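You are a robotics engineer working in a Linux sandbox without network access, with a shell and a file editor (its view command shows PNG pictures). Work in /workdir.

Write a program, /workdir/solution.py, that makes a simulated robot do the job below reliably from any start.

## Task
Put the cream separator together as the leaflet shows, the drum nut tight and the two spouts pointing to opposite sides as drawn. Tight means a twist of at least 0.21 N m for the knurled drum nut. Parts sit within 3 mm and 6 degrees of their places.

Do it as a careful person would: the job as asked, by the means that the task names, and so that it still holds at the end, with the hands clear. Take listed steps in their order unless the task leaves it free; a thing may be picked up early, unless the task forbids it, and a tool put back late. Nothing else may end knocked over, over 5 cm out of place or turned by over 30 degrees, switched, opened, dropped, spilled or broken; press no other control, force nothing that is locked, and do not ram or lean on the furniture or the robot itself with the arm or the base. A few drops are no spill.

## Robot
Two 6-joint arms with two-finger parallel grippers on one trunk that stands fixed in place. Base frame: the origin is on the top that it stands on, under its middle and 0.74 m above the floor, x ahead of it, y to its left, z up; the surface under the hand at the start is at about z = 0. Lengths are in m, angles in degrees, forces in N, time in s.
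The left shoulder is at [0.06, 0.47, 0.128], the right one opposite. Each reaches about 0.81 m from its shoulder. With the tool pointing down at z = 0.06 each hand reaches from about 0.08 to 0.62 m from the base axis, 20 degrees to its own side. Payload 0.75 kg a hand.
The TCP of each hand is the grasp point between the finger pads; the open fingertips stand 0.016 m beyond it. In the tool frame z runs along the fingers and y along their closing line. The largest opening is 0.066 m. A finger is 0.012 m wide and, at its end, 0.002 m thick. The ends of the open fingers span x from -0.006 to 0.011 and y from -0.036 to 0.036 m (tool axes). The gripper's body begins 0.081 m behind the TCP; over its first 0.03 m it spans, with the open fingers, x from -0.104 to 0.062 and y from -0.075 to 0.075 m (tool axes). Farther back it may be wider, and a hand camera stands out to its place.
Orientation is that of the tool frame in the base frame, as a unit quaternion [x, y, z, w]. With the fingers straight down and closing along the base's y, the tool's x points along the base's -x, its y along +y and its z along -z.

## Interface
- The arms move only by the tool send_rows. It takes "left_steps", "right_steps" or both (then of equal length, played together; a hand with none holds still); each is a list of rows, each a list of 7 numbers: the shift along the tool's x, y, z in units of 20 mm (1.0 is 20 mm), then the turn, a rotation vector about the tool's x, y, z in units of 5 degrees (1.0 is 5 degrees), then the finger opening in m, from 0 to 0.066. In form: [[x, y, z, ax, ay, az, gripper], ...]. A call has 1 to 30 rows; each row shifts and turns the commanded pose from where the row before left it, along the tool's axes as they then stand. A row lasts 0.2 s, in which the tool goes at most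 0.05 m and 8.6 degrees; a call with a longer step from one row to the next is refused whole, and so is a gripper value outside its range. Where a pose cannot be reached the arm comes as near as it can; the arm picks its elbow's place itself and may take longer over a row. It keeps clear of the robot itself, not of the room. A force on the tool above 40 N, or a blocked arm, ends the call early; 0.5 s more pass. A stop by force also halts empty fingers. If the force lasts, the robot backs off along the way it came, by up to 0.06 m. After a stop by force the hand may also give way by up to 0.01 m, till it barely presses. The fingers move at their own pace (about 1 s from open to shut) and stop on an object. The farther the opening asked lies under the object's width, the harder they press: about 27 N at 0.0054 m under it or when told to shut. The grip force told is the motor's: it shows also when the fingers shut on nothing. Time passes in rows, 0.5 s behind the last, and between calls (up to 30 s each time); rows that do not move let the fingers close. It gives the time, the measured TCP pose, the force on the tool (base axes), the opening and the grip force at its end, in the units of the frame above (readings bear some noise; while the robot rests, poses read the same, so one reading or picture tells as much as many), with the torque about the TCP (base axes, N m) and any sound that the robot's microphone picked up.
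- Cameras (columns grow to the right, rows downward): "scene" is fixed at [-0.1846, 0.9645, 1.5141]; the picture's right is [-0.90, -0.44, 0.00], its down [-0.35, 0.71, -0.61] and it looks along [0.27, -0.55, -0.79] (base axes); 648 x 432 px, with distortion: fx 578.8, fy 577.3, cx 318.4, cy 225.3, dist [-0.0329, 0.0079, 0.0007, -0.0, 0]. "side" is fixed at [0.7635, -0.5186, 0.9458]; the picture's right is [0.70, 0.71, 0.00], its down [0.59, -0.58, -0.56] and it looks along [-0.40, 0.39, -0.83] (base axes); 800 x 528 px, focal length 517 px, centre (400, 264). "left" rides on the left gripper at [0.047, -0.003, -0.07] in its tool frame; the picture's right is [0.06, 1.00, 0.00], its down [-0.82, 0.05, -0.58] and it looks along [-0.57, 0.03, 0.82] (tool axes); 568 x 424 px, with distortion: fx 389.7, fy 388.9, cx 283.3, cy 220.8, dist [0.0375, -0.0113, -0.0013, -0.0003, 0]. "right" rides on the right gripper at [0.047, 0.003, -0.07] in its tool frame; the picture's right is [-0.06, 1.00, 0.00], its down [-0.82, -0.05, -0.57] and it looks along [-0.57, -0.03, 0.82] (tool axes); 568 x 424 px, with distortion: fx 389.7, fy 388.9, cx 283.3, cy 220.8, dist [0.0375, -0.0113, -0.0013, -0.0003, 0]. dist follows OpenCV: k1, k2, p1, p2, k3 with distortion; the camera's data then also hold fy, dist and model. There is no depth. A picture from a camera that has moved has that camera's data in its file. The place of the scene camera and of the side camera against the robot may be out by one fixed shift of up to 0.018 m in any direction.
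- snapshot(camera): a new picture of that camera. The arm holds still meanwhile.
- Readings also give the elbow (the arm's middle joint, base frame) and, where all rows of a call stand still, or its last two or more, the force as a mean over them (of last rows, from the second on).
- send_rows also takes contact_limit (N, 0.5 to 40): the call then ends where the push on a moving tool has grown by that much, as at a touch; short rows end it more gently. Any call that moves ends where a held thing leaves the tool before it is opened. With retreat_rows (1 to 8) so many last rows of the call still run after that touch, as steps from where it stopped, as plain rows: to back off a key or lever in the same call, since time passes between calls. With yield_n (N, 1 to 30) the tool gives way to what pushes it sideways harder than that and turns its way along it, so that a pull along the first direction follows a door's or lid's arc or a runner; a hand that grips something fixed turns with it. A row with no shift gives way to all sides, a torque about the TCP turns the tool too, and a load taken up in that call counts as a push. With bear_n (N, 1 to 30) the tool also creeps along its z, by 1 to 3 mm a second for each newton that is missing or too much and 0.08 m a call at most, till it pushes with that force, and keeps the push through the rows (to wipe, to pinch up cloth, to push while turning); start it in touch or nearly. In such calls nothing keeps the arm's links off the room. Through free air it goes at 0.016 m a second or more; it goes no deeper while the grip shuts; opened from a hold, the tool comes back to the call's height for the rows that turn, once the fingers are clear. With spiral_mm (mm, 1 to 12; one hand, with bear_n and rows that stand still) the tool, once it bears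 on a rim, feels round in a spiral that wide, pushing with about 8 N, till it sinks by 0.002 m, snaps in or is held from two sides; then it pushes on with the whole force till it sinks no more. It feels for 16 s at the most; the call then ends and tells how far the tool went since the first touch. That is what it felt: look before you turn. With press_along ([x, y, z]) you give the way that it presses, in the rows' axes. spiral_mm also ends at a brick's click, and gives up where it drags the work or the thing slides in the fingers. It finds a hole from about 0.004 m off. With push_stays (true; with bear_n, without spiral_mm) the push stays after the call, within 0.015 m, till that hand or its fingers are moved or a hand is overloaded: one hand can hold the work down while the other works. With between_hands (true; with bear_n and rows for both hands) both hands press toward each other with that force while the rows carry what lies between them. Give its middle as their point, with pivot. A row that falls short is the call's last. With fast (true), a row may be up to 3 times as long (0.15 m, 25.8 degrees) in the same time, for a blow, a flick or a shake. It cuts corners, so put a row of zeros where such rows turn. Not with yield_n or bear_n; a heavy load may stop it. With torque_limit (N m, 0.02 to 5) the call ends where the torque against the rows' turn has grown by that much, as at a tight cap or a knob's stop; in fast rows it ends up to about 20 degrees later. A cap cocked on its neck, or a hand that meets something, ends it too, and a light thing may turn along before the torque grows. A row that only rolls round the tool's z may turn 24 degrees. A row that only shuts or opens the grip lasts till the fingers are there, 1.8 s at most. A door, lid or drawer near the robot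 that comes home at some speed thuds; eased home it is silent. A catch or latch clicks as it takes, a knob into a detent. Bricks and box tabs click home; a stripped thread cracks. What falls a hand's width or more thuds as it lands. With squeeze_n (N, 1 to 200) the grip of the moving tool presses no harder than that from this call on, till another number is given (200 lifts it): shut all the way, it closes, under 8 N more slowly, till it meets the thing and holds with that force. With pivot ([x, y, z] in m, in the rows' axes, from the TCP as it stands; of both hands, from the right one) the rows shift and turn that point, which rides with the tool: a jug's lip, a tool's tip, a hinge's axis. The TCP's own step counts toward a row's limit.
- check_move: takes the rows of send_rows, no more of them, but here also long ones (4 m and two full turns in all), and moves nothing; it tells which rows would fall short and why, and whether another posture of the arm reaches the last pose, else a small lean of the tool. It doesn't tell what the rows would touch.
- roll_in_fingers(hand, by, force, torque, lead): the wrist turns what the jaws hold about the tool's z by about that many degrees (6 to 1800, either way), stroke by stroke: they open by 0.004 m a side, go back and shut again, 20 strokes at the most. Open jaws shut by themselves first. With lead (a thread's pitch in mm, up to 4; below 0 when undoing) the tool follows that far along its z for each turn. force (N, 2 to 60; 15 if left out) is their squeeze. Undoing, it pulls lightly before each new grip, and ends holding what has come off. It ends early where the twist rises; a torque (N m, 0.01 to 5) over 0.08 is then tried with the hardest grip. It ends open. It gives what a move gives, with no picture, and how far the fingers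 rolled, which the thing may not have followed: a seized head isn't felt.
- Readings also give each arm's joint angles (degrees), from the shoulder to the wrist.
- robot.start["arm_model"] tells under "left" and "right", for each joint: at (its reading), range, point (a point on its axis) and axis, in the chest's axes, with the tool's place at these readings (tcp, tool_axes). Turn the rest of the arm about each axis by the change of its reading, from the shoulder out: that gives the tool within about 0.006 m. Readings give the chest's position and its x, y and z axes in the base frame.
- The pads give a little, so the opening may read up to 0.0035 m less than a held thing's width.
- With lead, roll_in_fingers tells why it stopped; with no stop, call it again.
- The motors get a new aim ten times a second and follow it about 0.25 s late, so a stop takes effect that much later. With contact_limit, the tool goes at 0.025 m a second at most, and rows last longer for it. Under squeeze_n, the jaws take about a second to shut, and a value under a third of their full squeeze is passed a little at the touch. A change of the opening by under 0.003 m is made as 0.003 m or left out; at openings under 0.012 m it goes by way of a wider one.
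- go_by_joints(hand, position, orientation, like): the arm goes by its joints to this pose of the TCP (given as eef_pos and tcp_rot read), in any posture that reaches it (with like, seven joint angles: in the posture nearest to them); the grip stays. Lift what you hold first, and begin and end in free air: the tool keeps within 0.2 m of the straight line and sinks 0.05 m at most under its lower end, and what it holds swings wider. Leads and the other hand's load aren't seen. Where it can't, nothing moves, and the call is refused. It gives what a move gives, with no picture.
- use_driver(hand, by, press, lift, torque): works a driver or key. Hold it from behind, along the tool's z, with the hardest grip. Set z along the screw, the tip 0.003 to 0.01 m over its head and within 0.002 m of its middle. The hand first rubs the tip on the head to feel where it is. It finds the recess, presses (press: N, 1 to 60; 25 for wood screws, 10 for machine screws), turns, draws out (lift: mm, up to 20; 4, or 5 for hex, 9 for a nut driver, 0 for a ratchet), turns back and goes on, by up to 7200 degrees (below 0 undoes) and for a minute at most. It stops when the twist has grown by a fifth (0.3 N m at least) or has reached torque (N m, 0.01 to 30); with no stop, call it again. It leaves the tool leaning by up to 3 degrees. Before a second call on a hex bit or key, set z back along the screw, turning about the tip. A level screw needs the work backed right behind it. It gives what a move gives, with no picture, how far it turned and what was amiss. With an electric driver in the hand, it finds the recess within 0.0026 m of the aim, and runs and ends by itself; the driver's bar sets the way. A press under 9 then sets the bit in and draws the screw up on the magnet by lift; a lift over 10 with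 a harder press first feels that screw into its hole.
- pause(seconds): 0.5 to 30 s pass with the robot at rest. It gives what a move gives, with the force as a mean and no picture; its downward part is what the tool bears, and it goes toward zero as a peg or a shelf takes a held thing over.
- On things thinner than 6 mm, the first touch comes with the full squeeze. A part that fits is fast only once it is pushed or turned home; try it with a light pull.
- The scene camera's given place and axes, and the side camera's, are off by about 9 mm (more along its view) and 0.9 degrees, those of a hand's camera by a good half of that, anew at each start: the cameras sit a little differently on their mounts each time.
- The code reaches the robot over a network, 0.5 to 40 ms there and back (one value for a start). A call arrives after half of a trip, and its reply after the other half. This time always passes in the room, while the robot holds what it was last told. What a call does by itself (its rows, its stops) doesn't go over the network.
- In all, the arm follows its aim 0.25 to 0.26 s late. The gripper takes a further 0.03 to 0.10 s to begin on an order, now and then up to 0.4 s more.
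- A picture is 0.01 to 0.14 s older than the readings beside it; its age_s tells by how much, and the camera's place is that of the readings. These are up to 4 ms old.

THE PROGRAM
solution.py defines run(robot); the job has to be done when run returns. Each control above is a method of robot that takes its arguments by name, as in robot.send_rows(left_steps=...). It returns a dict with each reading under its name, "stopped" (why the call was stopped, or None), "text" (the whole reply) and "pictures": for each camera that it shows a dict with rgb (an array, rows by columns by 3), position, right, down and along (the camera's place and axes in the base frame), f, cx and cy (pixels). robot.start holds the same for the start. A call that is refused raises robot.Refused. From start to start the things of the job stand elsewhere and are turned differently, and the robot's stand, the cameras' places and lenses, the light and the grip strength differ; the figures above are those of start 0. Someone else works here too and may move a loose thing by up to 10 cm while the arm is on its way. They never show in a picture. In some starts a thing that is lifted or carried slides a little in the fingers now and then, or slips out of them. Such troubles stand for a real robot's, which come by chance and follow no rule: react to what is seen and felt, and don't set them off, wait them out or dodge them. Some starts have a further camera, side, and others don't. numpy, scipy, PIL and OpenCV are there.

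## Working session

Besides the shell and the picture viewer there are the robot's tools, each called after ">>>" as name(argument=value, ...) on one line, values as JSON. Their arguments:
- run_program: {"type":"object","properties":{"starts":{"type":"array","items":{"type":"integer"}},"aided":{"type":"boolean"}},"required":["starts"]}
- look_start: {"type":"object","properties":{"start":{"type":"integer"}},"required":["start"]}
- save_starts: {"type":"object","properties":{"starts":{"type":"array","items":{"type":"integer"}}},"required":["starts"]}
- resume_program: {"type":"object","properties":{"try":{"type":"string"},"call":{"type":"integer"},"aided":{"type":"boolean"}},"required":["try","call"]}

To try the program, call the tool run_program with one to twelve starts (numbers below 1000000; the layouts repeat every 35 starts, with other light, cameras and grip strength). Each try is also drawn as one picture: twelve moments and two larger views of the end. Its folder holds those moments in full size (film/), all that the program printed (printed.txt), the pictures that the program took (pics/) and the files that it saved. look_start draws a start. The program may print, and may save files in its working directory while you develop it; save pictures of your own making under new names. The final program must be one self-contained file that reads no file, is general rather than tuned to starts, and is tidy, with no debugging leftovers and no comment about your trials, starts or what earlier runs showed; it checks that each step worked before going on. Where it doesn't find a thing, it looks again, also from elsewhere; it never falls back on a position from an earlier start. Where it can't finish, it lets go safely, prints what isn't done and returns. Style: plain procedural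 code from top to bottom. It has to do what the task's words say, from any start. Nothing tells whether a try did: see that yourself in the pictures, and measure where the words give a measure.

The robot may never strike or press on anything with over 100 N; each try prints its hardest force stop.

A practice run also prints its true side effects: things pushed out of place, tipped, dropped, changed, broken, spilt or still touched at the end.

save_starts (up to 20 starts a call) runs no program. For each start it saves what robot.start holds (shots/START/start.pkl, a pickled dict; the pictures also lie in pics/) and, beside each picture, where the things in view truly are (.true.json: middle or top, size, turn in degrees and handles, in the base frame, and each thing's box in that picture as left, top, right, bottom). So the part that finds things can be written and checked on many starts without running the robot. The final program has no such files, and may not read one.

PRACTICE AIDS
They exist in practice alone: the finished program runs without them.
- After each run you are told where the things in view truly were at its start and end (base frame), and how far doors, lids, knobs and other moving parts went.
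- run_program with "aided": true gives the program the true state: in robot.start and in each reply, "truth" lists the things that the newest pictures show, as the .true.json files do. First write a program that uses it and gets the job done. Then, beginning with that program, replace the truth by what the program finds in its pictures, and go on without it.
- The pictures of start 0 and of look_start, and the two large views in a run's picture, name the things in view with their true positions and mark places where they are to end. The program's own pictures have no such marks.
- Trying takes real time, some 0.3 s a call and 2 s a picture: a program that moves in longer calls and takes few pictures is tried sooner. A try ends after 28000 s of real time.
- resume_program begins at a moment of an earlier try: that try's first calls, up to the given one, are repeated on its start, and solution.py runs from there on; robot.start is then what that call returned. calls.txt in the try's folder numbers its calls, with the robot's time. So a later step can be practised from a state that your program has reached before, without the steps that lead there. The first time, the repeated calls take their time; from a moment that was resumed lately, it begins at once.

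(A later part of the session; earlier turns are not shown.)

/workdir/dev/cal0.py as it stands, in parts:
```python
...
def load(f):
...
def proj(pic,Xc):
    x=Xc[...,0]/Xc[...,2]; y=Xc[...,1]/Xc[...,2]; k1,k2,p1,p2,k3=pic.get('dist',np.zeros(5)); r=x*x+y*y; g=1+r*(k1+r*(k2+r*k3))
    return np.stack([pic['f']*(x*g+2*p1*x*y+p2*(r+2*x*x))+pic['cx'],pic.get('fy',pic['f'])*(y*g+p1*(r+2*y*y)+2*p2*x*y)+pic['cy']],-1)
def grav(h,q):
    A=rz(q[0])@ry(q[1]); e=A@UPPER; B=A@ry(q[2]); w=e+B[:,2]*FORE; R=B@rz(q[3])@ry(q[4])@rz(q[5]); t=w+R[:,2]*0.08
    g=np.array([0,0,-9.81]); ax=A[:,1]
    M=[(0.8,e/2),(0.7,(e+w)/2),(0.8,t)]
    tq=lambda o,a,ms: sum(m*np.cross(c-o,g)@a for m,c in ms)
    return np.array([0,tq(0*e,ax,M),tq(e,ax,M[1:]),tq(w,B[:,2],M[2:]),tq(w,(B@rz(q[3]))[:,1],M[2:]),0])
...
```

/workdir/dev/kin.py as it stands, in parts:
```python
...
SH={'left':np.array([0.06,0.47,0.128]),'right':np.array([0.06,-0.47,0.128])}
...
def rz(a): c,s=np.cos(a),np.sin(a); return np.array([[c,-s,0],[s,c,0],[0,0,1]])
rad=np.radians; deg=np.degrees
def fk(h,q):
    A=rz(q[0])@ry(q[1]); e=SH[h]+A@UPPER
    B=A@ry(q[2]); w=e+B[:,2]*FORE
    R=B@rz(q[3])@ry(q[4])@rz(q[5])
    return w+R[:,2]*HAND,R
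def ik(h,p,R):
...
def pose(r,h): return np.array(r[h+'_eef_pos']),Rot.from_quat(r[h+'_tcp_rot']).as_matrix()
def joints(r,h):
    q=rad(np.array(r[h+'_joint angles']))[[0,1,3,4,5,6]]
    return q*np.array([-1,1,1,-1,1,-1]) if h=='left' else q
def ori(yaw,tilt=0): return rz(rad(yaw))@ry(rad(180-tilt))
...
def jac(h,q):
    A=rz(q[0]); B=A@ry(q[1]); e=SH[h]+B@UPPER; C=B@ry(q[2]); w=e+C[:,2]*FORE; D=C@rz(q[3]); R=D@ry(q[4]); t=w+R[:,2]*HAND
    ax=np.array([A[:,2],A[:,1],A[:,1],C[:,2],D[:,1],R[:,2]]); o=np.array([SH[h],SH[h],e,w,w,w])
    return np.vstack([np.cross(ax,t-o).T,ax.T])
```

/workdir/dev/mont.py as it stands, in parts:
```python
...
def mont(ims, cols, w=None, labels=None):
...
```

```bash
cd /workdir; cat > dev/dyn0.py <<'EOF'
import sys; sys.path.insert(0,'dev')
from cal0 import *
s0=pickle.load(open('shots/0/start.pkl','rb'))
import json
for f in (0,35,70,105):
 for h in('right','left'):
  L=[l for l in pickle.load(open(f'runs/006_start{f}/log.pkl','rb')) if l['kind']=='move' and l['h']==h]
  if f: 
    c=json.load(open(f'runs/006_start{f}/pics/000_{h}.json')); c0=json.load(open(f'runs/006_start0/pics/000_{h}.json')); print(np.array(c['position'])-c0['position'],np.array(c['along'])-c0['along'])
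    continue
  p0,R0=pose(s0,h)
  Q=np.array([joints(l['r'],h) for l in L]); G=np.array([grav(h,q) for q in Q])
  V=[]; pp,RR=p0,R0
  for l in L:
    a=0.9; q1=ik(h,pp+a*(l['p']-pp),RR@Rot.from_rotvec(a*Rot.from_matrix(RR.T@l['R']).as_rotvec()).as_matrix()); V.append(deg(ik(h,l['p'],l['R'])-q1)); pp,RR=l['p'],l['R']
  V=np.array(V); ok=np.array([l['tag'] not in('step','grip') for l in L]); W=ok[:,None]*(abs(V)>0.15)
  def res(x,raw=False):
    D=Rot.from_rotvec(rad(x[3:6])).as_matrix()@ori(0)@R0.T
    QC=np.array([ik(h,p0+x[:3]/1000+D@(l['p']-p0),D@l['R']) for l in L])
    if raw: return deg(QC-Q)
    return np.r_[((deg(QC-Q)-np.sign(V)*x[6:12]-G*x[12:18])*W).ravel(),x*1e-2]
  o=least_squares(res,np.zeros(18)); print(h,o.x,'\n rms',res(o.x)[:-18].reshape(-1,6)[ok].std(0), 'start dev',deg(Rot.from_matrix(R0@ori(0).T).as_rotvec()))
  if h=='right':
    for e,v,g in zip(res(o.x,True)[ok],V[ok],G[ok]): print(e,v.round(1),g[[1,2,4]])
EOF
python3 dev/dyn0.py
```

```text
right [-1.23 -0.8  11.39  0.6  -0.26  0.14  0.18  0.63  0.36  0.15  0.25  0.26 -0.   -0.24 -0.09 -0.37 -0.4   0.  ] 
 rms [0.11 0.68 0.19 0.1  0.17 0.15] start dev [-0.69  0.34 -0.  ]
[-0.16 -2.47  0.04  0.37 -0.27 -0.24] [-0.2 -1.1  2.3  0.  -1.3 -5.6] [ 6.81  3.35 -0.01]
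[ 0.12 -1.91 -0.66 -0.28 -0.04  0.28] [ 1.4  0.2 -0.5 -1.1  0.3  6.3] [6.52 3.4  0.04]
[ 0.05 -1.23  0.06  0.36  0.06 -0.16] [ 0.8 -3.6  3.8  0.6  0.7 -5.9] [2.51 3.37 0.  ]
[ 0.08  0.26 -0.78 -0.22  0.35  0.32] [ 2.6  0.6 -0.6 -1.2  0.6  7.7] [2.32 3.41 0.04]
[-0.17 -0.04 -0.77 -0.14  0.5  -0.07] [-1.1  3.2 -2.6 -0.6  2.3 -6.1] [ 4.59  3.11 -0.2 ]
[-0.2  -0.27 -0.75  0.2  -0.39  0.09] [-0.1  1.8 -2.7  0.  -1.1  0. ] [ 6.37  3.38 -0.  ]
[ 0.05 -2.03 -0.38 -0.    0.21  0.19] [ 1.5  0.2 -0.4 -1.1  0.4  6.6] [6.26 3.41 0.04]
[-0.36 -1.65  0.07  0.41  0.06 -0.34] [-2.5 -1.1  1.4  0.4  0.7 -6.8] [ 4.44  3.32 -0.  ]
[ 0.11 -1.14 -0.76 -0.07  0.45  0.35] [ 1.9  0.3 -0.5 -1.2  0.5  7.1] [4.21 3.37 0.04]
[ 0.08 -0.06 -0.86 -0.13  0.41  0.  ] [-0.8  3.5 -4.1 -0.6  3.5 -5.9] [ 6.46  3.15 -0.21]
[-0.08 -1.73  0.13  0.14 -0.32  0.14] [-3.1 -1.6  1.3  0.4 -1.6 -0.6] [ 4.6   3.33 -0.01]
[ 0.33 -1.41 -0.55 -0.18  0.24  0.41] [ 1.9  0.3 -0.5 -1.2  0.5  7. ] [4.37 3.39 0.04]
[-0.1  -0.34 -0.59 -0.09  0.31 -0.05] [-0.8  3.5 -4.3 -0.6  3.6 -5.9] [ 6.63  3.16 -0.21]
[-0.44 -0.74  0.11  0.1   0.05 -0.29] [-8.4 -6.4  3.   0.4  1.4 -5.1] [ 0.53  3.38 -0.  ]
[ 0.26  0.3  -0.55 -0.26  0.21  0.54] [ 3.6  1.3 -0.8 -1.   0.5  8.7] [0.63 3.39 0.01]
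[-0.24  0.04 -0.4  -0.04  0.16 -0.3 ] [-1.5  3.5 -1.8 -0.8  1.1 -6.5] [ 2.73  2.98 -0.21]
[ 0.21 -0.4  -0.22 -0.17 -0.01  0.25] [13.5  0.  -0.5 -1.2 -1.4  5.3] [-0.2   3.39  0.01]
[ 0.05  0.78 -0.79 -0.05  0.06  0.45] [ 3.7  1.7 -0.9 -0.8  0.3  8.8] [ 0.16  3.36 -0.02]
[-0.17  0.25 -0.6   0.02  0.22 -0.38] [-1.8  3.7 -1.5 -0.8  0.7 -6.7] [ 2.03  2.99 -0.2 ]
[-0.15 -0.24 -0.62  0.13  0.28  0.28] [-2.6  6.3 -9.8  1.2  1.7  3.6] [6.32 3.37 0.  ]
[ 0.28 -2.06 -0.38 -0.22  0.15  0.36] [ 1.5  0.2 -0.4 -1.2  0.4  6.6] [6.19 3.39 0.03]
[ 0.21 -0.28 -0.46  0.08  0.09 -0.31] [ 0.5  2.6 -4.5  0.6  2.8 -6.3] [7.36 3.37 0.01]
[ 0.22 -2.02 -0.83 -0.33  0.35  0.46] [ 1.3  0.2 -0.4 -1.1  0.3  6.2] [7.2  3.42 0.04]
[-0.18  0.13 -0.88 -0.11  0.52 -0.01] [-6.3  2.6 -3.3  0.1  1.7 -6.5] [5.39 3.36 0.  ]
[ 0.3  -1.69 -0.61 -0.34  0.45  0.66] [ 1.6  0.2 -0.4 -1.2  0.4  6.8] [5.3  3.39 0.03]
[-0.12 -0.4  -0.63 -0.14  0.59  0.05] [-0.7  4.5 -6.5 -0.6  4.9 -5.9] [ 7.57  3.17 -0.22]
[ 0.29  0.33 -1.21 -0.05 -0.07  0.15] [ 6.2  3.6 -5.8 -1.8 -0.4  0.3] [5.98 3.5  0.11]
[-0.29 -1.07  0.01  0.09  0.58  0.34] [-4.5 -3.4  1.7  0.1  2.7  0.5] [2.01 3.38 0.01]
left [-0.42  0.41  3.85 -0.1   0.02 -0.07  0.16  0.8   0.56 -0.04  0.24  0.23 -0.   -0.21 -0.04 -1.51 -0.19  0.  ] 
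 rms [0.09 0.6  0.22 0.09 0.15 0.19] start dev [ 0.46  0.34 -0.11]
[-0.   -0.01  0.  ] [0. 0. 0.]
[ 0.11  0.1  -0.03] [-0. -0. -0.]
[-0.   -0.01  0.  ] [ 0. -0.  0.]
[ 0.06  0.03 -0.03] [-0. -0. -0.]
[-0.   -0.03  0.  ] [0. 0. 0.]
[-0.02  0.03  0.05] [ 0. -0.  0.]
```

```bash
cd /workdir; cat > dev/exp2.py <<'EOF'
def run(robot):
    r=robot.start
    rng=np.random.default_rng(int(abs(r['left_eef_pos'][0]*1e4)+r['pictures']['left']['rgb'].sum()))
    log=[dict(kind='start',r={k:v for k,v in r.items() if k not in('pictures','text')})]; H=('left','right'); qc={}; cmd={}
    def rec(kind,r,**k): log.append(dict(kind=kind,r={k:v for k,v in r.items() if k not in('pictures',)},qc=dict(qc),**k))
    def jump(h,p,R):
        r=robot.go_by_joints(hand=h,position=[float(v) for v in p],orientation=[float(v) for v in Rot.from_matrix(R).as_quat()])
        cmd[h]=(np.array(p),R); qc[h]=ik(h,np.array(p),R); rec('jump',r,h=h); print('jump',h,r['t'],r['stopped'],deg(joints(r,h)-qc[h]).round(2))
    def jmove(tg,n,still,**kw):
        st={}
        for h in H:
            st[h+'_steps']=[]; q0=qc[h]
            for i in range(1,n+1):
                p,R=fk(h,q0+(tg[h]-q0)*i/n); p0,R0=cmd[h]
                st[h+'_steps'].append([float(v) for v in np.r_[R0.T@(p-p0)/.02,deg(Rot.from_matrix(R0.T@R).as_rotvec())/5,.066]]); cmd[h]=(p,R)
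            st[h+'_steps']+=[[0,0,0,0,0,0,.066]]*still; qc[h]=tg[h]
        r=robot.send_rows(**st,**kw); rec('move',r,n=n,still=still); return r
    for h,s in zip(H,(1,-1)): jump(h,[0.33,0.25*s,0.25],ori(-40*s,10))
    for rep in range(6):
        c={}
        for h,s in zip(H,(1,-1)):
            while True:
                rr=rng.uniform(.25,.6); a=rng.uniform(10,40); z=rng.uniform(.2,.35); t=rng.uniform(0,40)
                q=ik(h,SH[h]*[1,1,0]+[rr*np.cos(rad(a)),-s*rr*np.sin(rad(a)),z],ori(-s*a+rng.uniform(-30,30),t))
                if q is not None and q[2]>rad(45) and q[4]<rad(112) and fk(h,q)[0][0]<0.5 and abs(fk(h,q)[0][1])>0.17: break
            c[h]=q
        jmove(c,14,0)
        for k in range(28):
            tg={}; amp=rng.choice([.5,1,2,3])
            for h in H:
                d=rad(rng.uniform(-1,1,6)*amp*[.5,1.3,1,1,1,1]); d=np.where(abs(qc[h]+d-c[h])>rad(4),-d,d); tg[h]=qc[h]+d
            jmove(tg,int(rng.choice([1,2,3,5])) if amp<2 else int(rng.choice([2,3,5])),int(rng.choice([0,0,2])))
            if k%7==3: rec('pause',robot.pause(seconds=1.0))
    pickle.dump(log,open('log.pkl','wb'))
EOF
cat dev/kin.py dev/exp2.py > solution.py
```

```text
(no output)
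```

>>> run_program(starts=[0,1,2])

```text
start 0: the program ran to its end; ended at 272 s after 200 calls; force stops 0; side effects: none; picture: runs/007_start0/film.png
truly, at the start (base frame, m): drum bottom middle [0.163, -0.176, 0.05], turned 3.0 degrees; drum seal middle [0.247, 0.019, 0.018], turned -97.0 degrees; milk distributor middle [0.261, -0.11, 0.027], turned -168.0 degrees; cone disc middle [0.377, 0.397, 0.028], turned -100.0 degrees; cone disc middle [0.363, 0.318, 0.028], turned -100.0 degrees; cone disc middle [0.35, 0.239, 0.028], turned -100.0 degrees; cone disc middle [0.456, 0.383, 0.028], turned -100.0 degrees; cone disc middle [0.442, 0.304, 0.028], turned -100.0 degrees; cone disc middle [0.428, 0.225, 0.028], turned -100.0 degrees; cone disc middle [0.535, 0.369, 0.028], turned -100.0 degrees; cone disc middle [0.521, 0.29, 0.028], turned -100.0 degrees; brass top disc middle [0.507, 0.212, 0.032], turned -100.0 degrees; drum hood middle [0.349, 0.114, 0.031], turned 168.0 degrees; skim milk spout middle [0.407, -0.233, 0.034], turned -95.0 degrees; cream spout middle [0.265, -0.467, 0.027], turned -88.0 degrees; float chamber middle [0.078, -0.301, 0.019], turned 57.0 degrees
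truly, at the end (base frame, m): drum bottom middle [0.163, -0.176, 0.05], turned 3.0 degrees; drum seal middle [0.247, 0.019, 0.018], turned -97.0 degrees; milk distributor middle [0.261, -0.11, 0.027], turned -168.0 degrees; cone disc middle [0.377, 0.397, 0.028], turned -100.0 degrees; cone disc middle [0.363, 0.318, 0.028], turned -100.0 degrees; cone disc middle [0.35, 0.239, 0.028], turned -100.0 degrees; cone disc middle [0.456, 0.383, 0.028], turned -100.0 degrees; cone disc middle [0.442, 0.304, 0.028], turned -100.0 degrees; cone disc middle [0.428, 0.225, 0.028], turned -100.0 degrees; cone disc middle [0.535, 0.369, 0.028], turned -100.0 degrees; cone disc middle [0.521, 0.29, 0.028], turned -100.0 degrees; brass top disc middle [0.507, 0.212, 0.032], turned -100.0 degrees; drum hood middle [0.349, 0.114, 0.031], turned 168.0 degrees; skim milk spout middle [0.407, -0.233, 0.034], turned -95.0 degrees; cream spout middle [0.265, -0.467, 0.027], turned -88.0 degrees; float chamber middle [0.078, -0.301, 0.019], turned 57.0 degrees
jump left 1.4 None [-0.22  1.91 -0.42 -0.04  0.61 -0.42]
jump right 3.6 None [ 0.32  1.71 -0.12 -0.16  0.21  0.42]

start 1: the program ran to its end; ended at 272 s after 200 calls; force stops 0; side effects: none; picture: runs/007_start1/film.png
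truly, at the start (base frame, m): drum bottom middle [0.149, -0.037, 0.05], turned -179.0 degrees; drum seal middle [0.257, -0.025, 0.018], turned -102.0 degrees; milk distributor middle [0.38, 0.045, 0.027], turned -110.0 degrees; cone disc middle [0.265, 0.335, 0.028], turned -83.0 degrees; cone disc middle [0.275, 0.255, 0.028], turned -83.0 degrees; cone disc middle [0.285, 0.176, 0.028], turned -83.0 degrees; cone disc middle [0.344, 0.345, 0.028], turned -83.0 degrees; cone disc middle [0.354, 0.266, 0.028], turned -83.0 degrees; cone disc middle [0.364, 0.186, 0.028], turned -83.0 degrees; cone disc middle [0.423, 0.355, 0.028], turned -83.0 degrees; cone disc middle [0.433, 0.276, 0.028], turned -83.0 degrees; brass top disc middle [0.444, 0.196, 0.032], turned -83.0 degrees; drum hood middle [0.486, 0.033, 0.031], turned -70.0 degrees; skim milk spout middle [0.17, -0.261, 0.034], turned -177.0 degrees; cream spout middle [0.45, -0.295, 0.027], turned -103.0 degrees; float chamber middle [0.232, -0.515, 0.019], turned 53.0 degrees
truly, at the end (base frame, m): drum bottom middle [0.149, -0.037, 0.05], turned -179.0 degrees; drum seal middle [0.257, -0.025, 0.018], turned -102.0 degrees; milk distributor middle [0.38, 0.045, 0.027], turned -110.0 degrees; cone disc middle [0.265, 0.335, 0.028], turned -83.0 degrees; cone disc middle [0.275, 0.255, 0.028], turned -83.0 degrees; cone disc middle [0.285, 0.176, 0.028], turned -83.0 degrees; cone disc middle [0.344, 0.345, 0.028], turned -83.0 degrees; cone disc middle [0.354, 0.266, 0.028], turned -83.0 degrees; cone disc middle [0.364, 0.186, 0.028], turned -83.0 degrees; cone disc middle [0.423, 0.355, 0.028], turned -83.0 degrees; cone disc middle [0.433, 0.276, 0.028], turned -83.0 degrees; brass top disc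 middle [0.444, 0.196, 0.032], turned -83.0 degrees; drum hood middle [0.486, 0.033, 0.031], turned -70.0 degrees; skim milk spout middle [0.17, -0.261, 0.034], turned -177.0 degrees; cream spout middle [0.45, -0.295, 0.027], turned -103.0 degrees; float chamber middle [0.232, -0.515, 0.019], turned 53.0 degrees
jump left 1.3 None [-0.12  1.91 -0.32  0.06  0.41 -0.32]
jump right 2.7 None [ 0.32  2.01 -0.32 -0.16  0.41  0.52]

start 2: the program ran to its end; ended at 273 s after 200 calls; force stops 0; side effects: none; picture: runs/007_start2/film.png
truly, at the start (base frame, m): drum bottom middle [0.506, 0.004, 0.05], turned -6.0 degrees; drum seal middle [0.222, 0.03, 0.018], turned -93.0 degrees; milk distributor middle [0.183, 0.17, 0.027], turned -50.0 degrees; cone disc middle [0.237, 0.429, 0.028], turned -83.0 degrees; cone disc middle [0.247, 0.35, 0.028], turned -83.0 degrees; cone disc middle [0.256, 0.271, 0.028], turned -83.0 degrees; cone disc middle [0.316, 0.439, 0.028], turned -83.0 degrees; cone disc middle [0.326, 0.36, 0.028], turned -83.0 degrees; cone disc middle [0.335, 0.28, 0.028], turned -83.0 degrees; cone disc middle [0.396, 0.448, 0.028], turned -83.0 degrees; cone disc middle [0.405, 0.369, 0.028], turned -83.0 degrees; brass top disc middle [0.415, 0.29, 0.032], turned -83.0 degrees; drum hood middle [0.603, 0.313, 0.031], turned -59.0 degrees; skim milk spout middle [0.188, -0.125, 0.034], turned 8.0 degrees; cream spout middle [0.405, -0.167, 0.027], turned -113.0 degrees; float chamber middle [0.186, -0.279, 0.019], turned -159.0 degrees
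truly, at the end (base frame, m): drum bottom middle [0.506, 0.004, 0.05], turned -6.0 degrees; drum seal middle [0.222, 0.03, 0.018], turned -93.0 degrees; milk distributor middle [0.183, 0.17, 0.027], turned -50.0 degrees; cone disc middle [0.237, 0.429, 0.028], turned -83.0 degrees; cone disc middle [0.247, 0.35, 0.028], turned -83.0 degrees; cone disc middle [0.256, 0.271, 0.028], turned -83.0 degrees; cone disc middle [0.316, 0.439, 0.028], turned -83.0 degrees; cone disc middle [0.326, 0.36, 0.028], turned -83.0 degrees; cone disc middle [0.335, 0.28, 0.028], turned -83.0 degrees; cone disc middle [0.396, 0.448, 0.028], turned -83.0 degrees; cone disc middle [0.405, 0.369, 0.028], turned -83.0 degrees; brass top disc middle [0.415, 0.29, 0.032], turned -83.0 degrees; drum hood middle [0.603, 0.313, 0.031], turned -59.0 degrees; skim milk spout middle [0.188, -0.125, 0.034], turned 8.0 degrees; cream spout middle [0.405, -0.167, 0.027], turned -113.0 degrees; float chamber middle [0.186, -0.279, 0.019], turned -159.0 degrees
jump left 1.4 None [ 0.18  0.31 -0.62  0.16  0.81 -0.42]
jump right 3.7 None [ 0.02  1.91 -0.32  0.14  0.31  0.12]
```

```bash
cd /workdir; cat > dev/plot.py <<'EOF'
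import numpy as np, cv2
def scatter(series,title='',w=420,h=300,xl=None,yl=None):
    im=np.full((h,w,3),255,np.uint8); X=np.concatenate([s[0] for s in series]); Y=np.concatenate([s[1] for s in series])
    xl=xl or (X.min(),X.max()); yl=yl or (Y.min(),Y.max())
    f=lambda x,y:(int(35+(x-xl[0])/(xl[1]-xl[0]+1e-9)*(w-45)),int(h-20-(y-yl[0])/(yl[1]-yl[0]+1e-9)*(h-40)))
    def ticks(l):
        s=10**np.floor(np.log10((l[1]-l[0])/3+1e-12)); s*=[k for k in(1,2,5,10) if (l[1]-l[0])/(s*k)<9][0]; return np.arange(np.ceil(l[0]/s)*s,l[1],s)
    for t in ticks(xl): cv2.line(im,f(t,yl[0]),f(t,yl[1]),(220,220,220)); cv2.putText(im,f'{round(t,4):g}',(f(t,0)[0]-8,h-5),0,.35,(0,0,0))
    for t in ticks(yl): cv2.line(im,f(xl[0],t),f(xl[1],t),(220,220,220)); cv2.putText(im,f'{round(t,4):g}',(2,f(0,t)[1]+3),0,.35,(0,0,0))
    cols=[(0,0,220),(0,150,0),(220,0,0),(0,140,220),(160,0,160),(120,120,0),(0,0,0)]
    for k,s in enumerate(series):
        for x,y in zip(s[0],s[1]): cv2.circle(im,f(x,y),1 if len(X)>200 else 2,cols[k%7],-1)
    cv2.putText(im,title,(40,13),0,.45,(0,0,0)); return im
EOF
cat > dev/dyn1.py <<'EOF'
import sys; sys.path.insert(0,'dev')
from cal0 import *
from plot import *; from mont import mont
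def qbest(r,h):
    q=joints(r,h); p,R=pose(r,h); p0,R0=fk(h,q); J=jac(h,q)
    W=np.r_[[1/1e-4]*3,[1/rad(.06)]*3]; e=np.r_[p-p0,Rot.from_matrix(R@R0.T).as_rotvec()]
    return q+np.linalg.lstsq(np.vstack([J*W[:,None],np.eye(6)/rad(.05)]),np.r_[e*W,np.zeros(6)],rcond=None)[0]
D=[]
for f in range(3):
  L=pickle.load(open(f'runs/007_start{f}/log.pkl','rb'))
  for h in('left','right'):
    for a,b in zip(L[3:],L[4:]):
        q0,q1=qbest(a['r'],h),qbest(b['r'],h)
        D.append(dict(f=f,h=h,kind=b['kind'],n=b.get('n',0),still=b.get('still',0),push=deg(b['qc'][h]-q0),dq=deg(q1-q0),e=deg(b['qc'][h]-q1),dc=deg(b['qc'][h]-a['qc'][h]),G=grav(h,q1),q=q1))
if __name__=='__main__':
  ims=[]
  sel=lambda fn:[d for d in D if fn(d)]
  for j in range(6):
    ims.append(scatter([([d['dq'][j] for d in T],[d['e'][j] for d in T]) for T in[sel(lambda d:d['f']==f and d['kind']=='move' and d['n']<9) for f in range(3)]],f'j{j+1} e vs dq (start)',xl=(-3,3)))
  for j in (1,2,4):
    ims.append(scatter([([d['G'][1] if j==1 else d['G'][2] if j==2 else d['G'][4] for d in T],[d['e'][j] for d in T]) for T in[sel(lambda d:d['kind']=='move' and s*d['dq'][j]>.3 and (d['still']>0)==st) for st in(False,True) for s in(1,-1)]],f'j{j+1} e vs G'))
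  for j in (1,2,4):
    T=sel(lambda d:d['kind']=='pause'); ims.append(scatter([([d['push'][j] for d in T],[d['dq'][j] for d in T])],f'j{j+1} pause dq vs push'))
  cv2.imwrite('dev/v/a.png',mont(ims,3))
EOF
python3 dev/dyn1.py
```

```text
(no output)
```

View /workdir/dev/v/a.png

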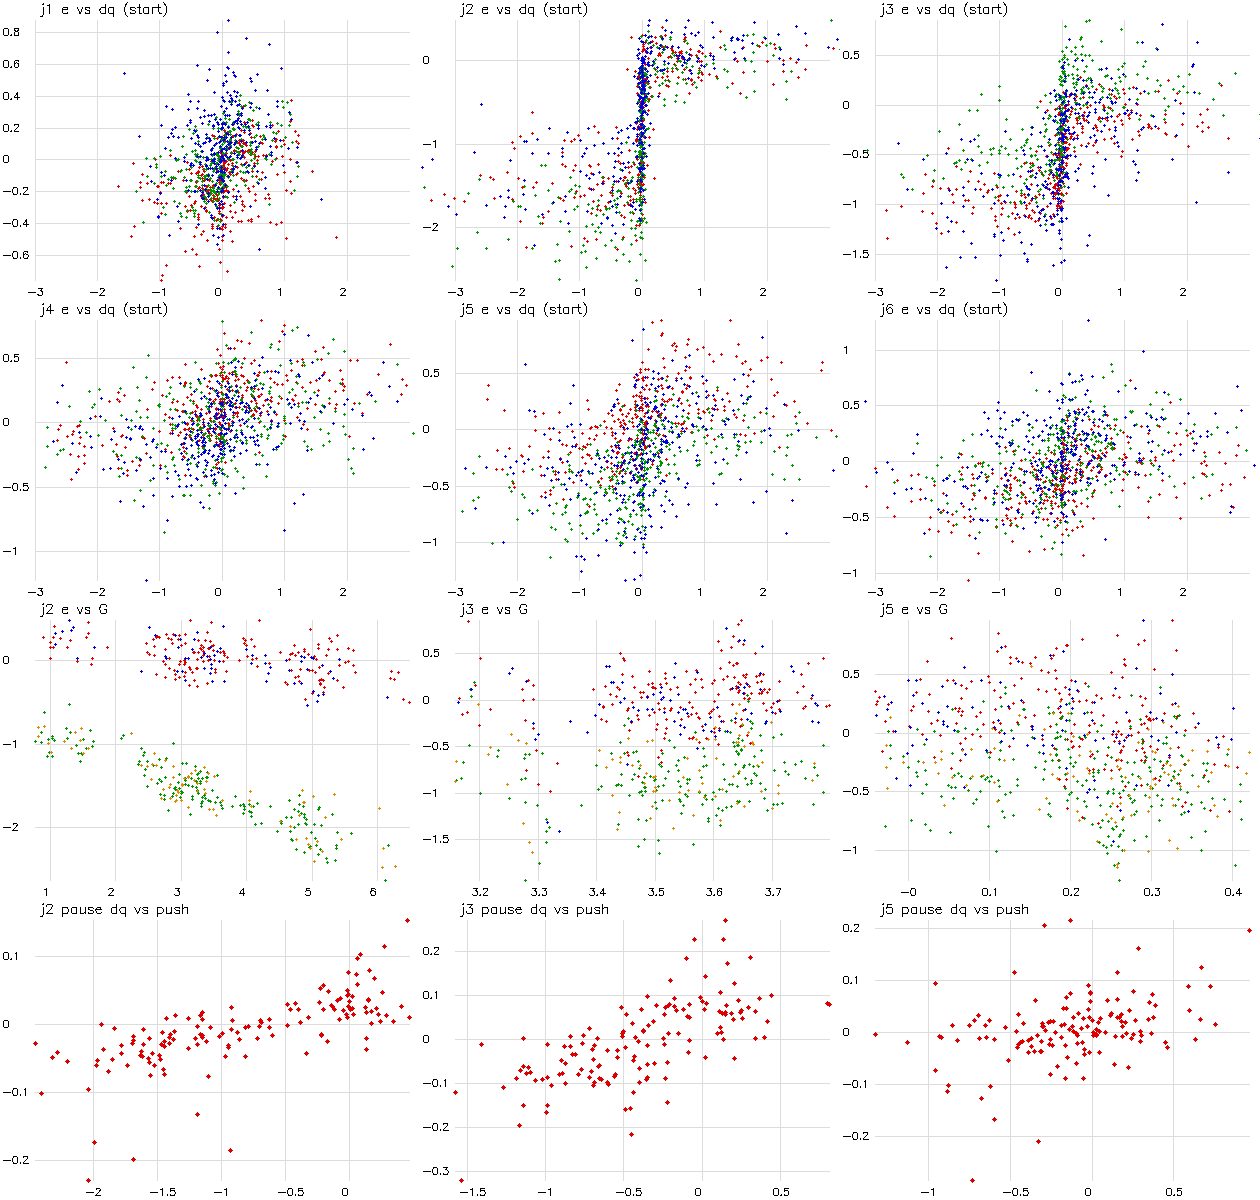

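```bash
cd /workdir; cat > dev/dyn2.py <<'EOF'
import sys; sys.path.insert(0,'dev')
from dyn1 import *
ims=[]
for f,h in((0,'left'),(2,'right')):
  T=[d for d in D if d['f']==f and d['h']==h]
  for j in range(6):
    ims.append(scatter([([i for i,d in enumerate(T) if fn(d)],[d['e'][j] for d in T if fn(d)]) for fn in(lambda d:d['dq'][j]>.15,lambda d:d['dq'][j]<-.15,lambda d:abs(d['dq'][j])<=.15)],f'{h} j{j+1} e vs t',w=560))
cv2.imwrite('dev/v/a.png',mont(ims,3))
EOF
python3 dev/dyn2.py
```

```text
(no output)
```

View /workdir/dev/v/a.png

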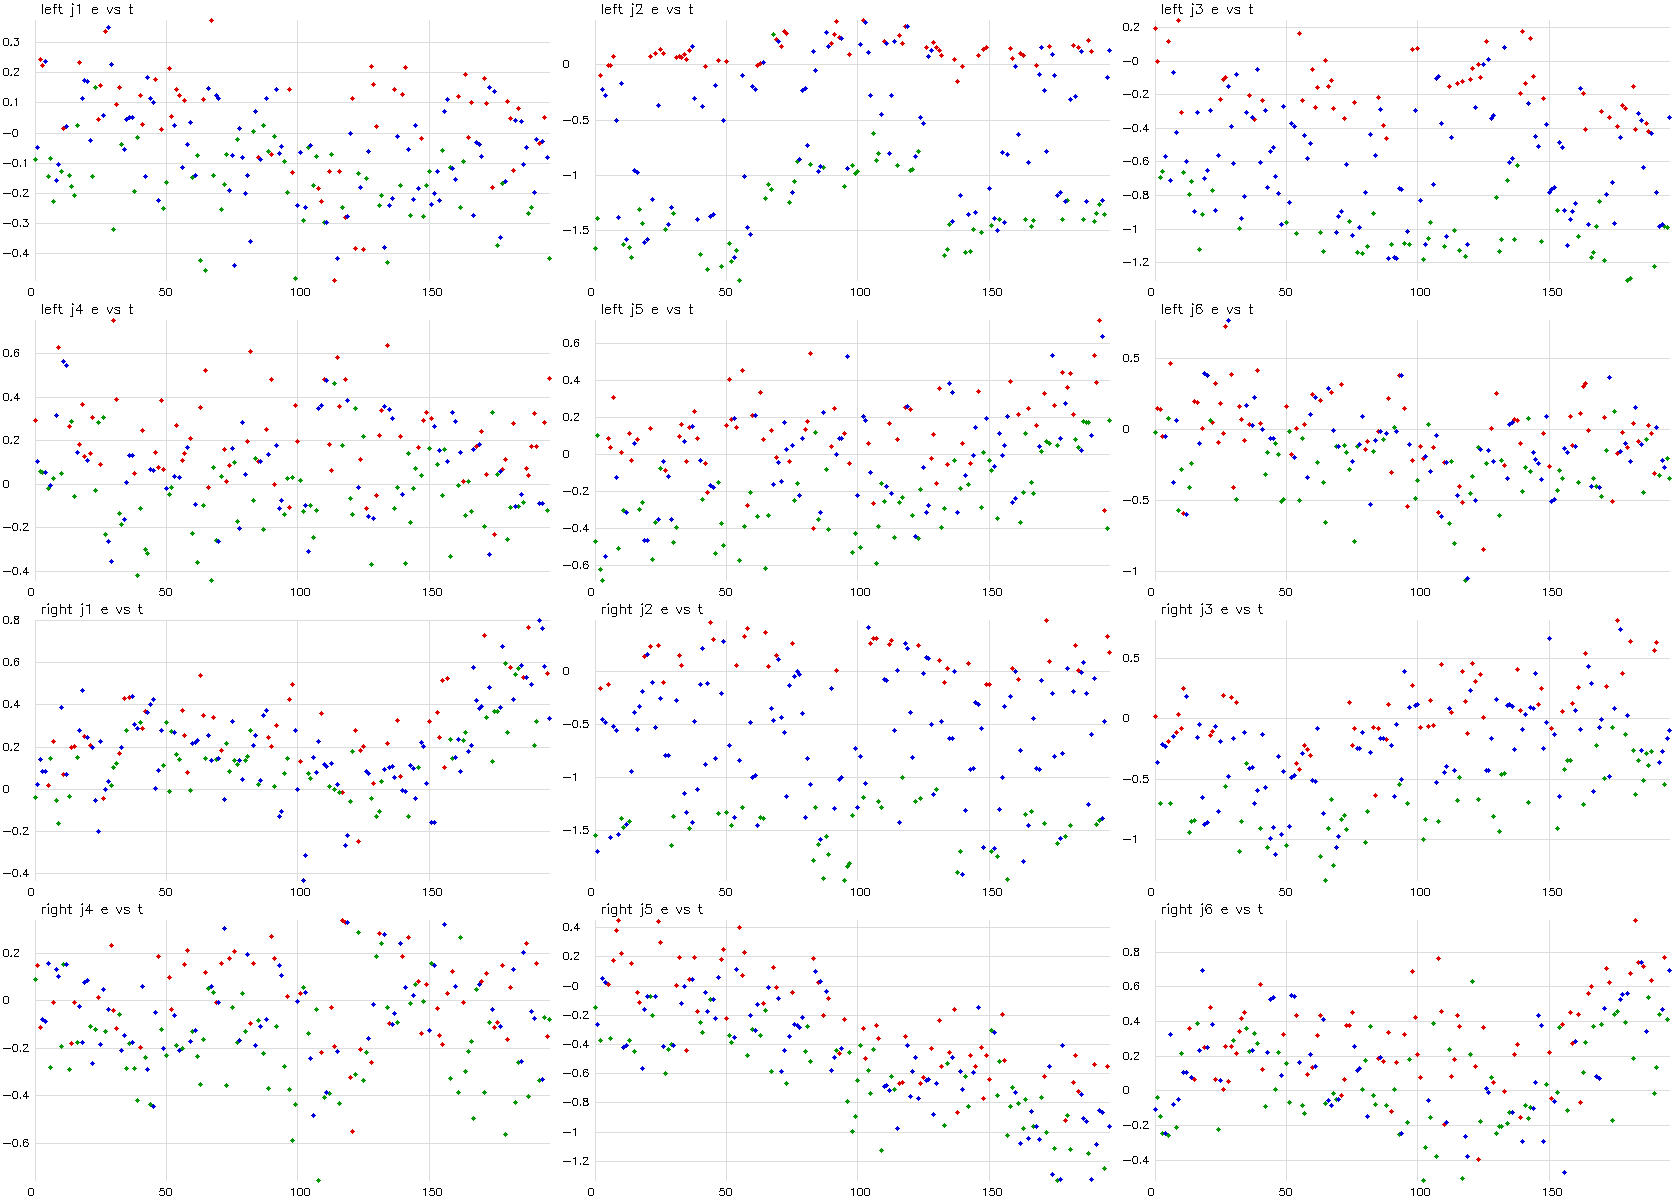

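```bash
cd /workdir; cat > dev/dyn2.py <<'EOF'
import sys; sys.path.insert(0,'dev')
from dyn1 import *
from scipy.ndimage import uniform_filter1d
def band(d,x):
    G=d['G']; c=x[:6]*G; b=x[6:12]+x[12:18]*abs(G); return c-b,c+b
def resid(x):
    out=[]
    for d in D:
        lo,hi=band(d,x); out.append(d['e']-np.clip(d['push'],lo,hi))
    return np.array(out)
o=least_squares(lambda x:np.r_[resid(x).ravel(),x*.3],np.r_[np.zeros(6),np.full(6,.2),np.zeros(6)]); x=o.x; print(x.reshape(3,6)); E=resid(x); print(E.std(0))
ims=[]
for f,h in((0,'left'),(2,'right')):
  I=[i for i,d in enumerate(D) if d['f']==f and d['h']==h]
  C=np.array([jac(h,D[i]['q'])@rad(E[i]) for i in I]); C[:,:3]*=1000; C[:,3:]=deg(C[:,3:])
  for i,k in enumerate(I): A=rz(-D[k]['q'][0]); C[i]=np.r_[A@C[i,:3],A@C[i,3:]]
  print('cart',C.std(0),'hp',(C-uniform_filter1d(C,15,0)).std(0))
  print(np.corrcoef((E[I]-uniform_filter1d(E[I],15,0)).T))
  for j in range(6): ims.append(scatter([(np.arange(len(I)),C[:,j])],f'{h} cart{j}',w=560,h=220))
cv2.imwrite('dev/v/a.png',mont(ims,3))
EOF
python3 dev/dyn2.py; python3 - <<'EOF'
import pickle
L=pickle.load(open('/workdir/runs/007_start0/log.pkl','rb'))
for l in L[1:2]+L[7:9]: print(l['r']['text'][-300:] if l['kind']!='jump' else l['r']['text'][:200]); print()
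EOF
```

```text
[[ 0.   -0.22 -0.11 -1.02 -0.71 -0.  ]
 [ 0.17  0.49  0.82  0.16  0.33  0.23]
 [ 0.    0.1  -0.09  0.03 -0.01  0.  ]]
[0.17 0.13 0.25 0.19 0.27 0.24]
cart [0.69 0.51 0.97 0.13 0.21 0.16] hp [0.59 0.45 0.84 0.13 0.19 0.15]
[[ 1.    0.04 -0.09 -0.66 -0.1   0.55]
 [ 0.04  1.   -0.26  0.05  0.26 -0.03]
 [-0.09 -0.26  1.    0.16 -0.35 -0.04]
 [-0.66  0.05  0.16  1.    0.05 -0.55]
 [-0.1   0.26 -0.35  0.05  1.   -0.14]
 [ 0.55 -0.03 -0.04 -0.55 -0.14  1.  ]]
cart [0.75 0.94 1.22 0.13 0.22 0.16] hp [0.69 0.74 1.1  0.13 0.21 0.15]
[[ 1.    0.1   0.08 -0.5   0.03  0.55]
 [ 0.1   1.   -0.22  0.05  0.09  0.07]
 [ 0.08 -0.22  1.   -0.06 -0.42  0.04]
 [-0.5   0.05 -0.06  1.    0.12 -0.51]
 [ 0.03  0.09 -0.42  0.12  1.   -0.03]
 [ 0.55  0.07  0.04 -0.51 -0.03  1.  ]]
t: 1.4
left_eef_pos: [0.3312, 0.2469, 0.2405]
left_tcp_rot: [0.339, 0.938, -0.024, 0.065]
left_force: [4.9, -5.1, 2.9]
left_moment: [0.07, 0.2, 0.0]
left_gripper_width: 0.066
left_grip_force: 0.1
left

, 0.0, 66.6, 3.8, 108.9, -24.3]
right_elbow: [0.1248, -0.427, 0.4241]
left joints allow a turn about the tool's z of: [210.0, -140.0]
right joints allow a turn about the tool's z of: [200.0, -150.0]
chest position: [0.0001, -0.0, 0.128]
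chest axes: [[1.0, 0.0, 0.0], [0.0, 1.0, 0.0], [0.0, 0.0, 1.0]]

22, 3.0, 4.92]
right_moment: [-0.13, 0.22, 0.05]
right_gripper_width: 0.066
right_grip_force: 0.0
right_joint angles: [33.8, 3.5, 0.0, 66.7, 3.8, 108.9, -24.3]
right_elbow: [0.1239, -0.4268, 0.4239]
chest position: [0.0001, -0.0, 0.128]
chest axes: [[1.0, 0.0, 0.0], [0.0, 1.0, 0.0], [0.0, 0.0, 1.0]]
```

View /workdir/dev/v/a.png

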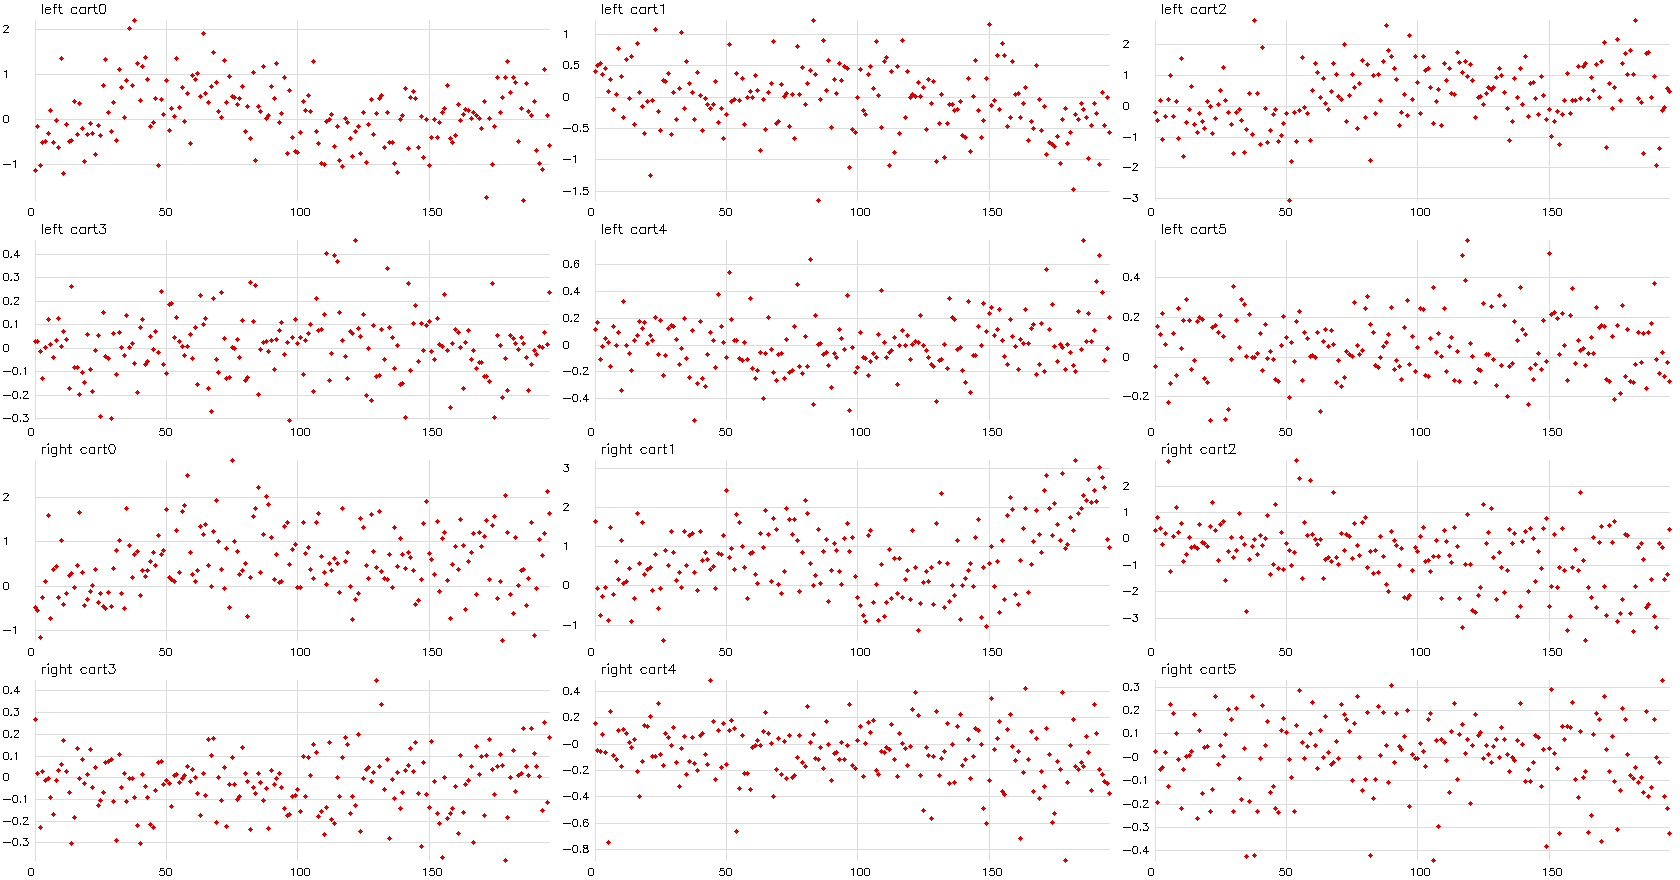

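```bash
cd /workdir; cat > dev/lay.py <<'EOF'
import sys; sys.path.insert(0,'dev')
from cal0 import *
from plot import *; from mont import mont
import json
T={}; tops=[]
for s in range(35):
    for t in json.load(open(f'shots/{s}/pics/000_scene.true.json'))['things']: T.setdefault(t['name'],[]).append(t['centre'][:2]+[t['yaw']])
    d=pickle.load(open(f'shots/{s}/start.pkl','rb'))
    X,Y=np.meshgrid(np.arange(.85,-.1,-.004),np.arange(.75,-.85,-.004),indexing='ij'); W=np.stack([X,Y,0*X+.02],-1)
    p=max((d['pictures'][c] for c in('scene','side')),key=lambda p:p['along'][2]*-1)
    uv=proj(p,(W-p['position'])@np.array([p['right'],p['down'],p['along']]).T).astype(np.float32)
    tops.append(cv2.remap(p['rgb'][:,:,::-1],uv,None,1))
for k,v in T.items(): v=np.array(v); print(k,len(v),v.min(0),v.max(0))
cv2.imwrite('dev/v/a.png',mont(tops,5,None,range(35)))
EOF
python3 dev/lay.py
```

```text
drum bottom 35 [   0.09   -0.18 -179.  ] [  0.51   0.34 178.  ]
drum seal 35 [   0.12   -0.14 -121.  ] [  0.36   0.13 -58.  ]
milk distributor 35 [   0.12   -0.17 -170.  ] [  0.65   0.43 175.  ]
cone disc 280 [   0.2     0.13 -110.  ] [  0.6    0.49 -75.  ]
brass top disc 35 [   0.35    0.15 -110.  ] [  0.6   0.3 -75. ]
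drum hood 35 [   0.12   -0.08 -179.  ] [  0.67   0.31 173.  ]
skim milk spout 35 [   0.09   -0.34 -177.  ] [  0.41  -0.06 165.  ]
cream spout 35 [   0.27   -0.47 -113.  ] [  0.53  -0.13 152.  ]
float chamber 35 [   0.02   -0.59 -162.  ] [  0.42  -0.23 179.  ]
```

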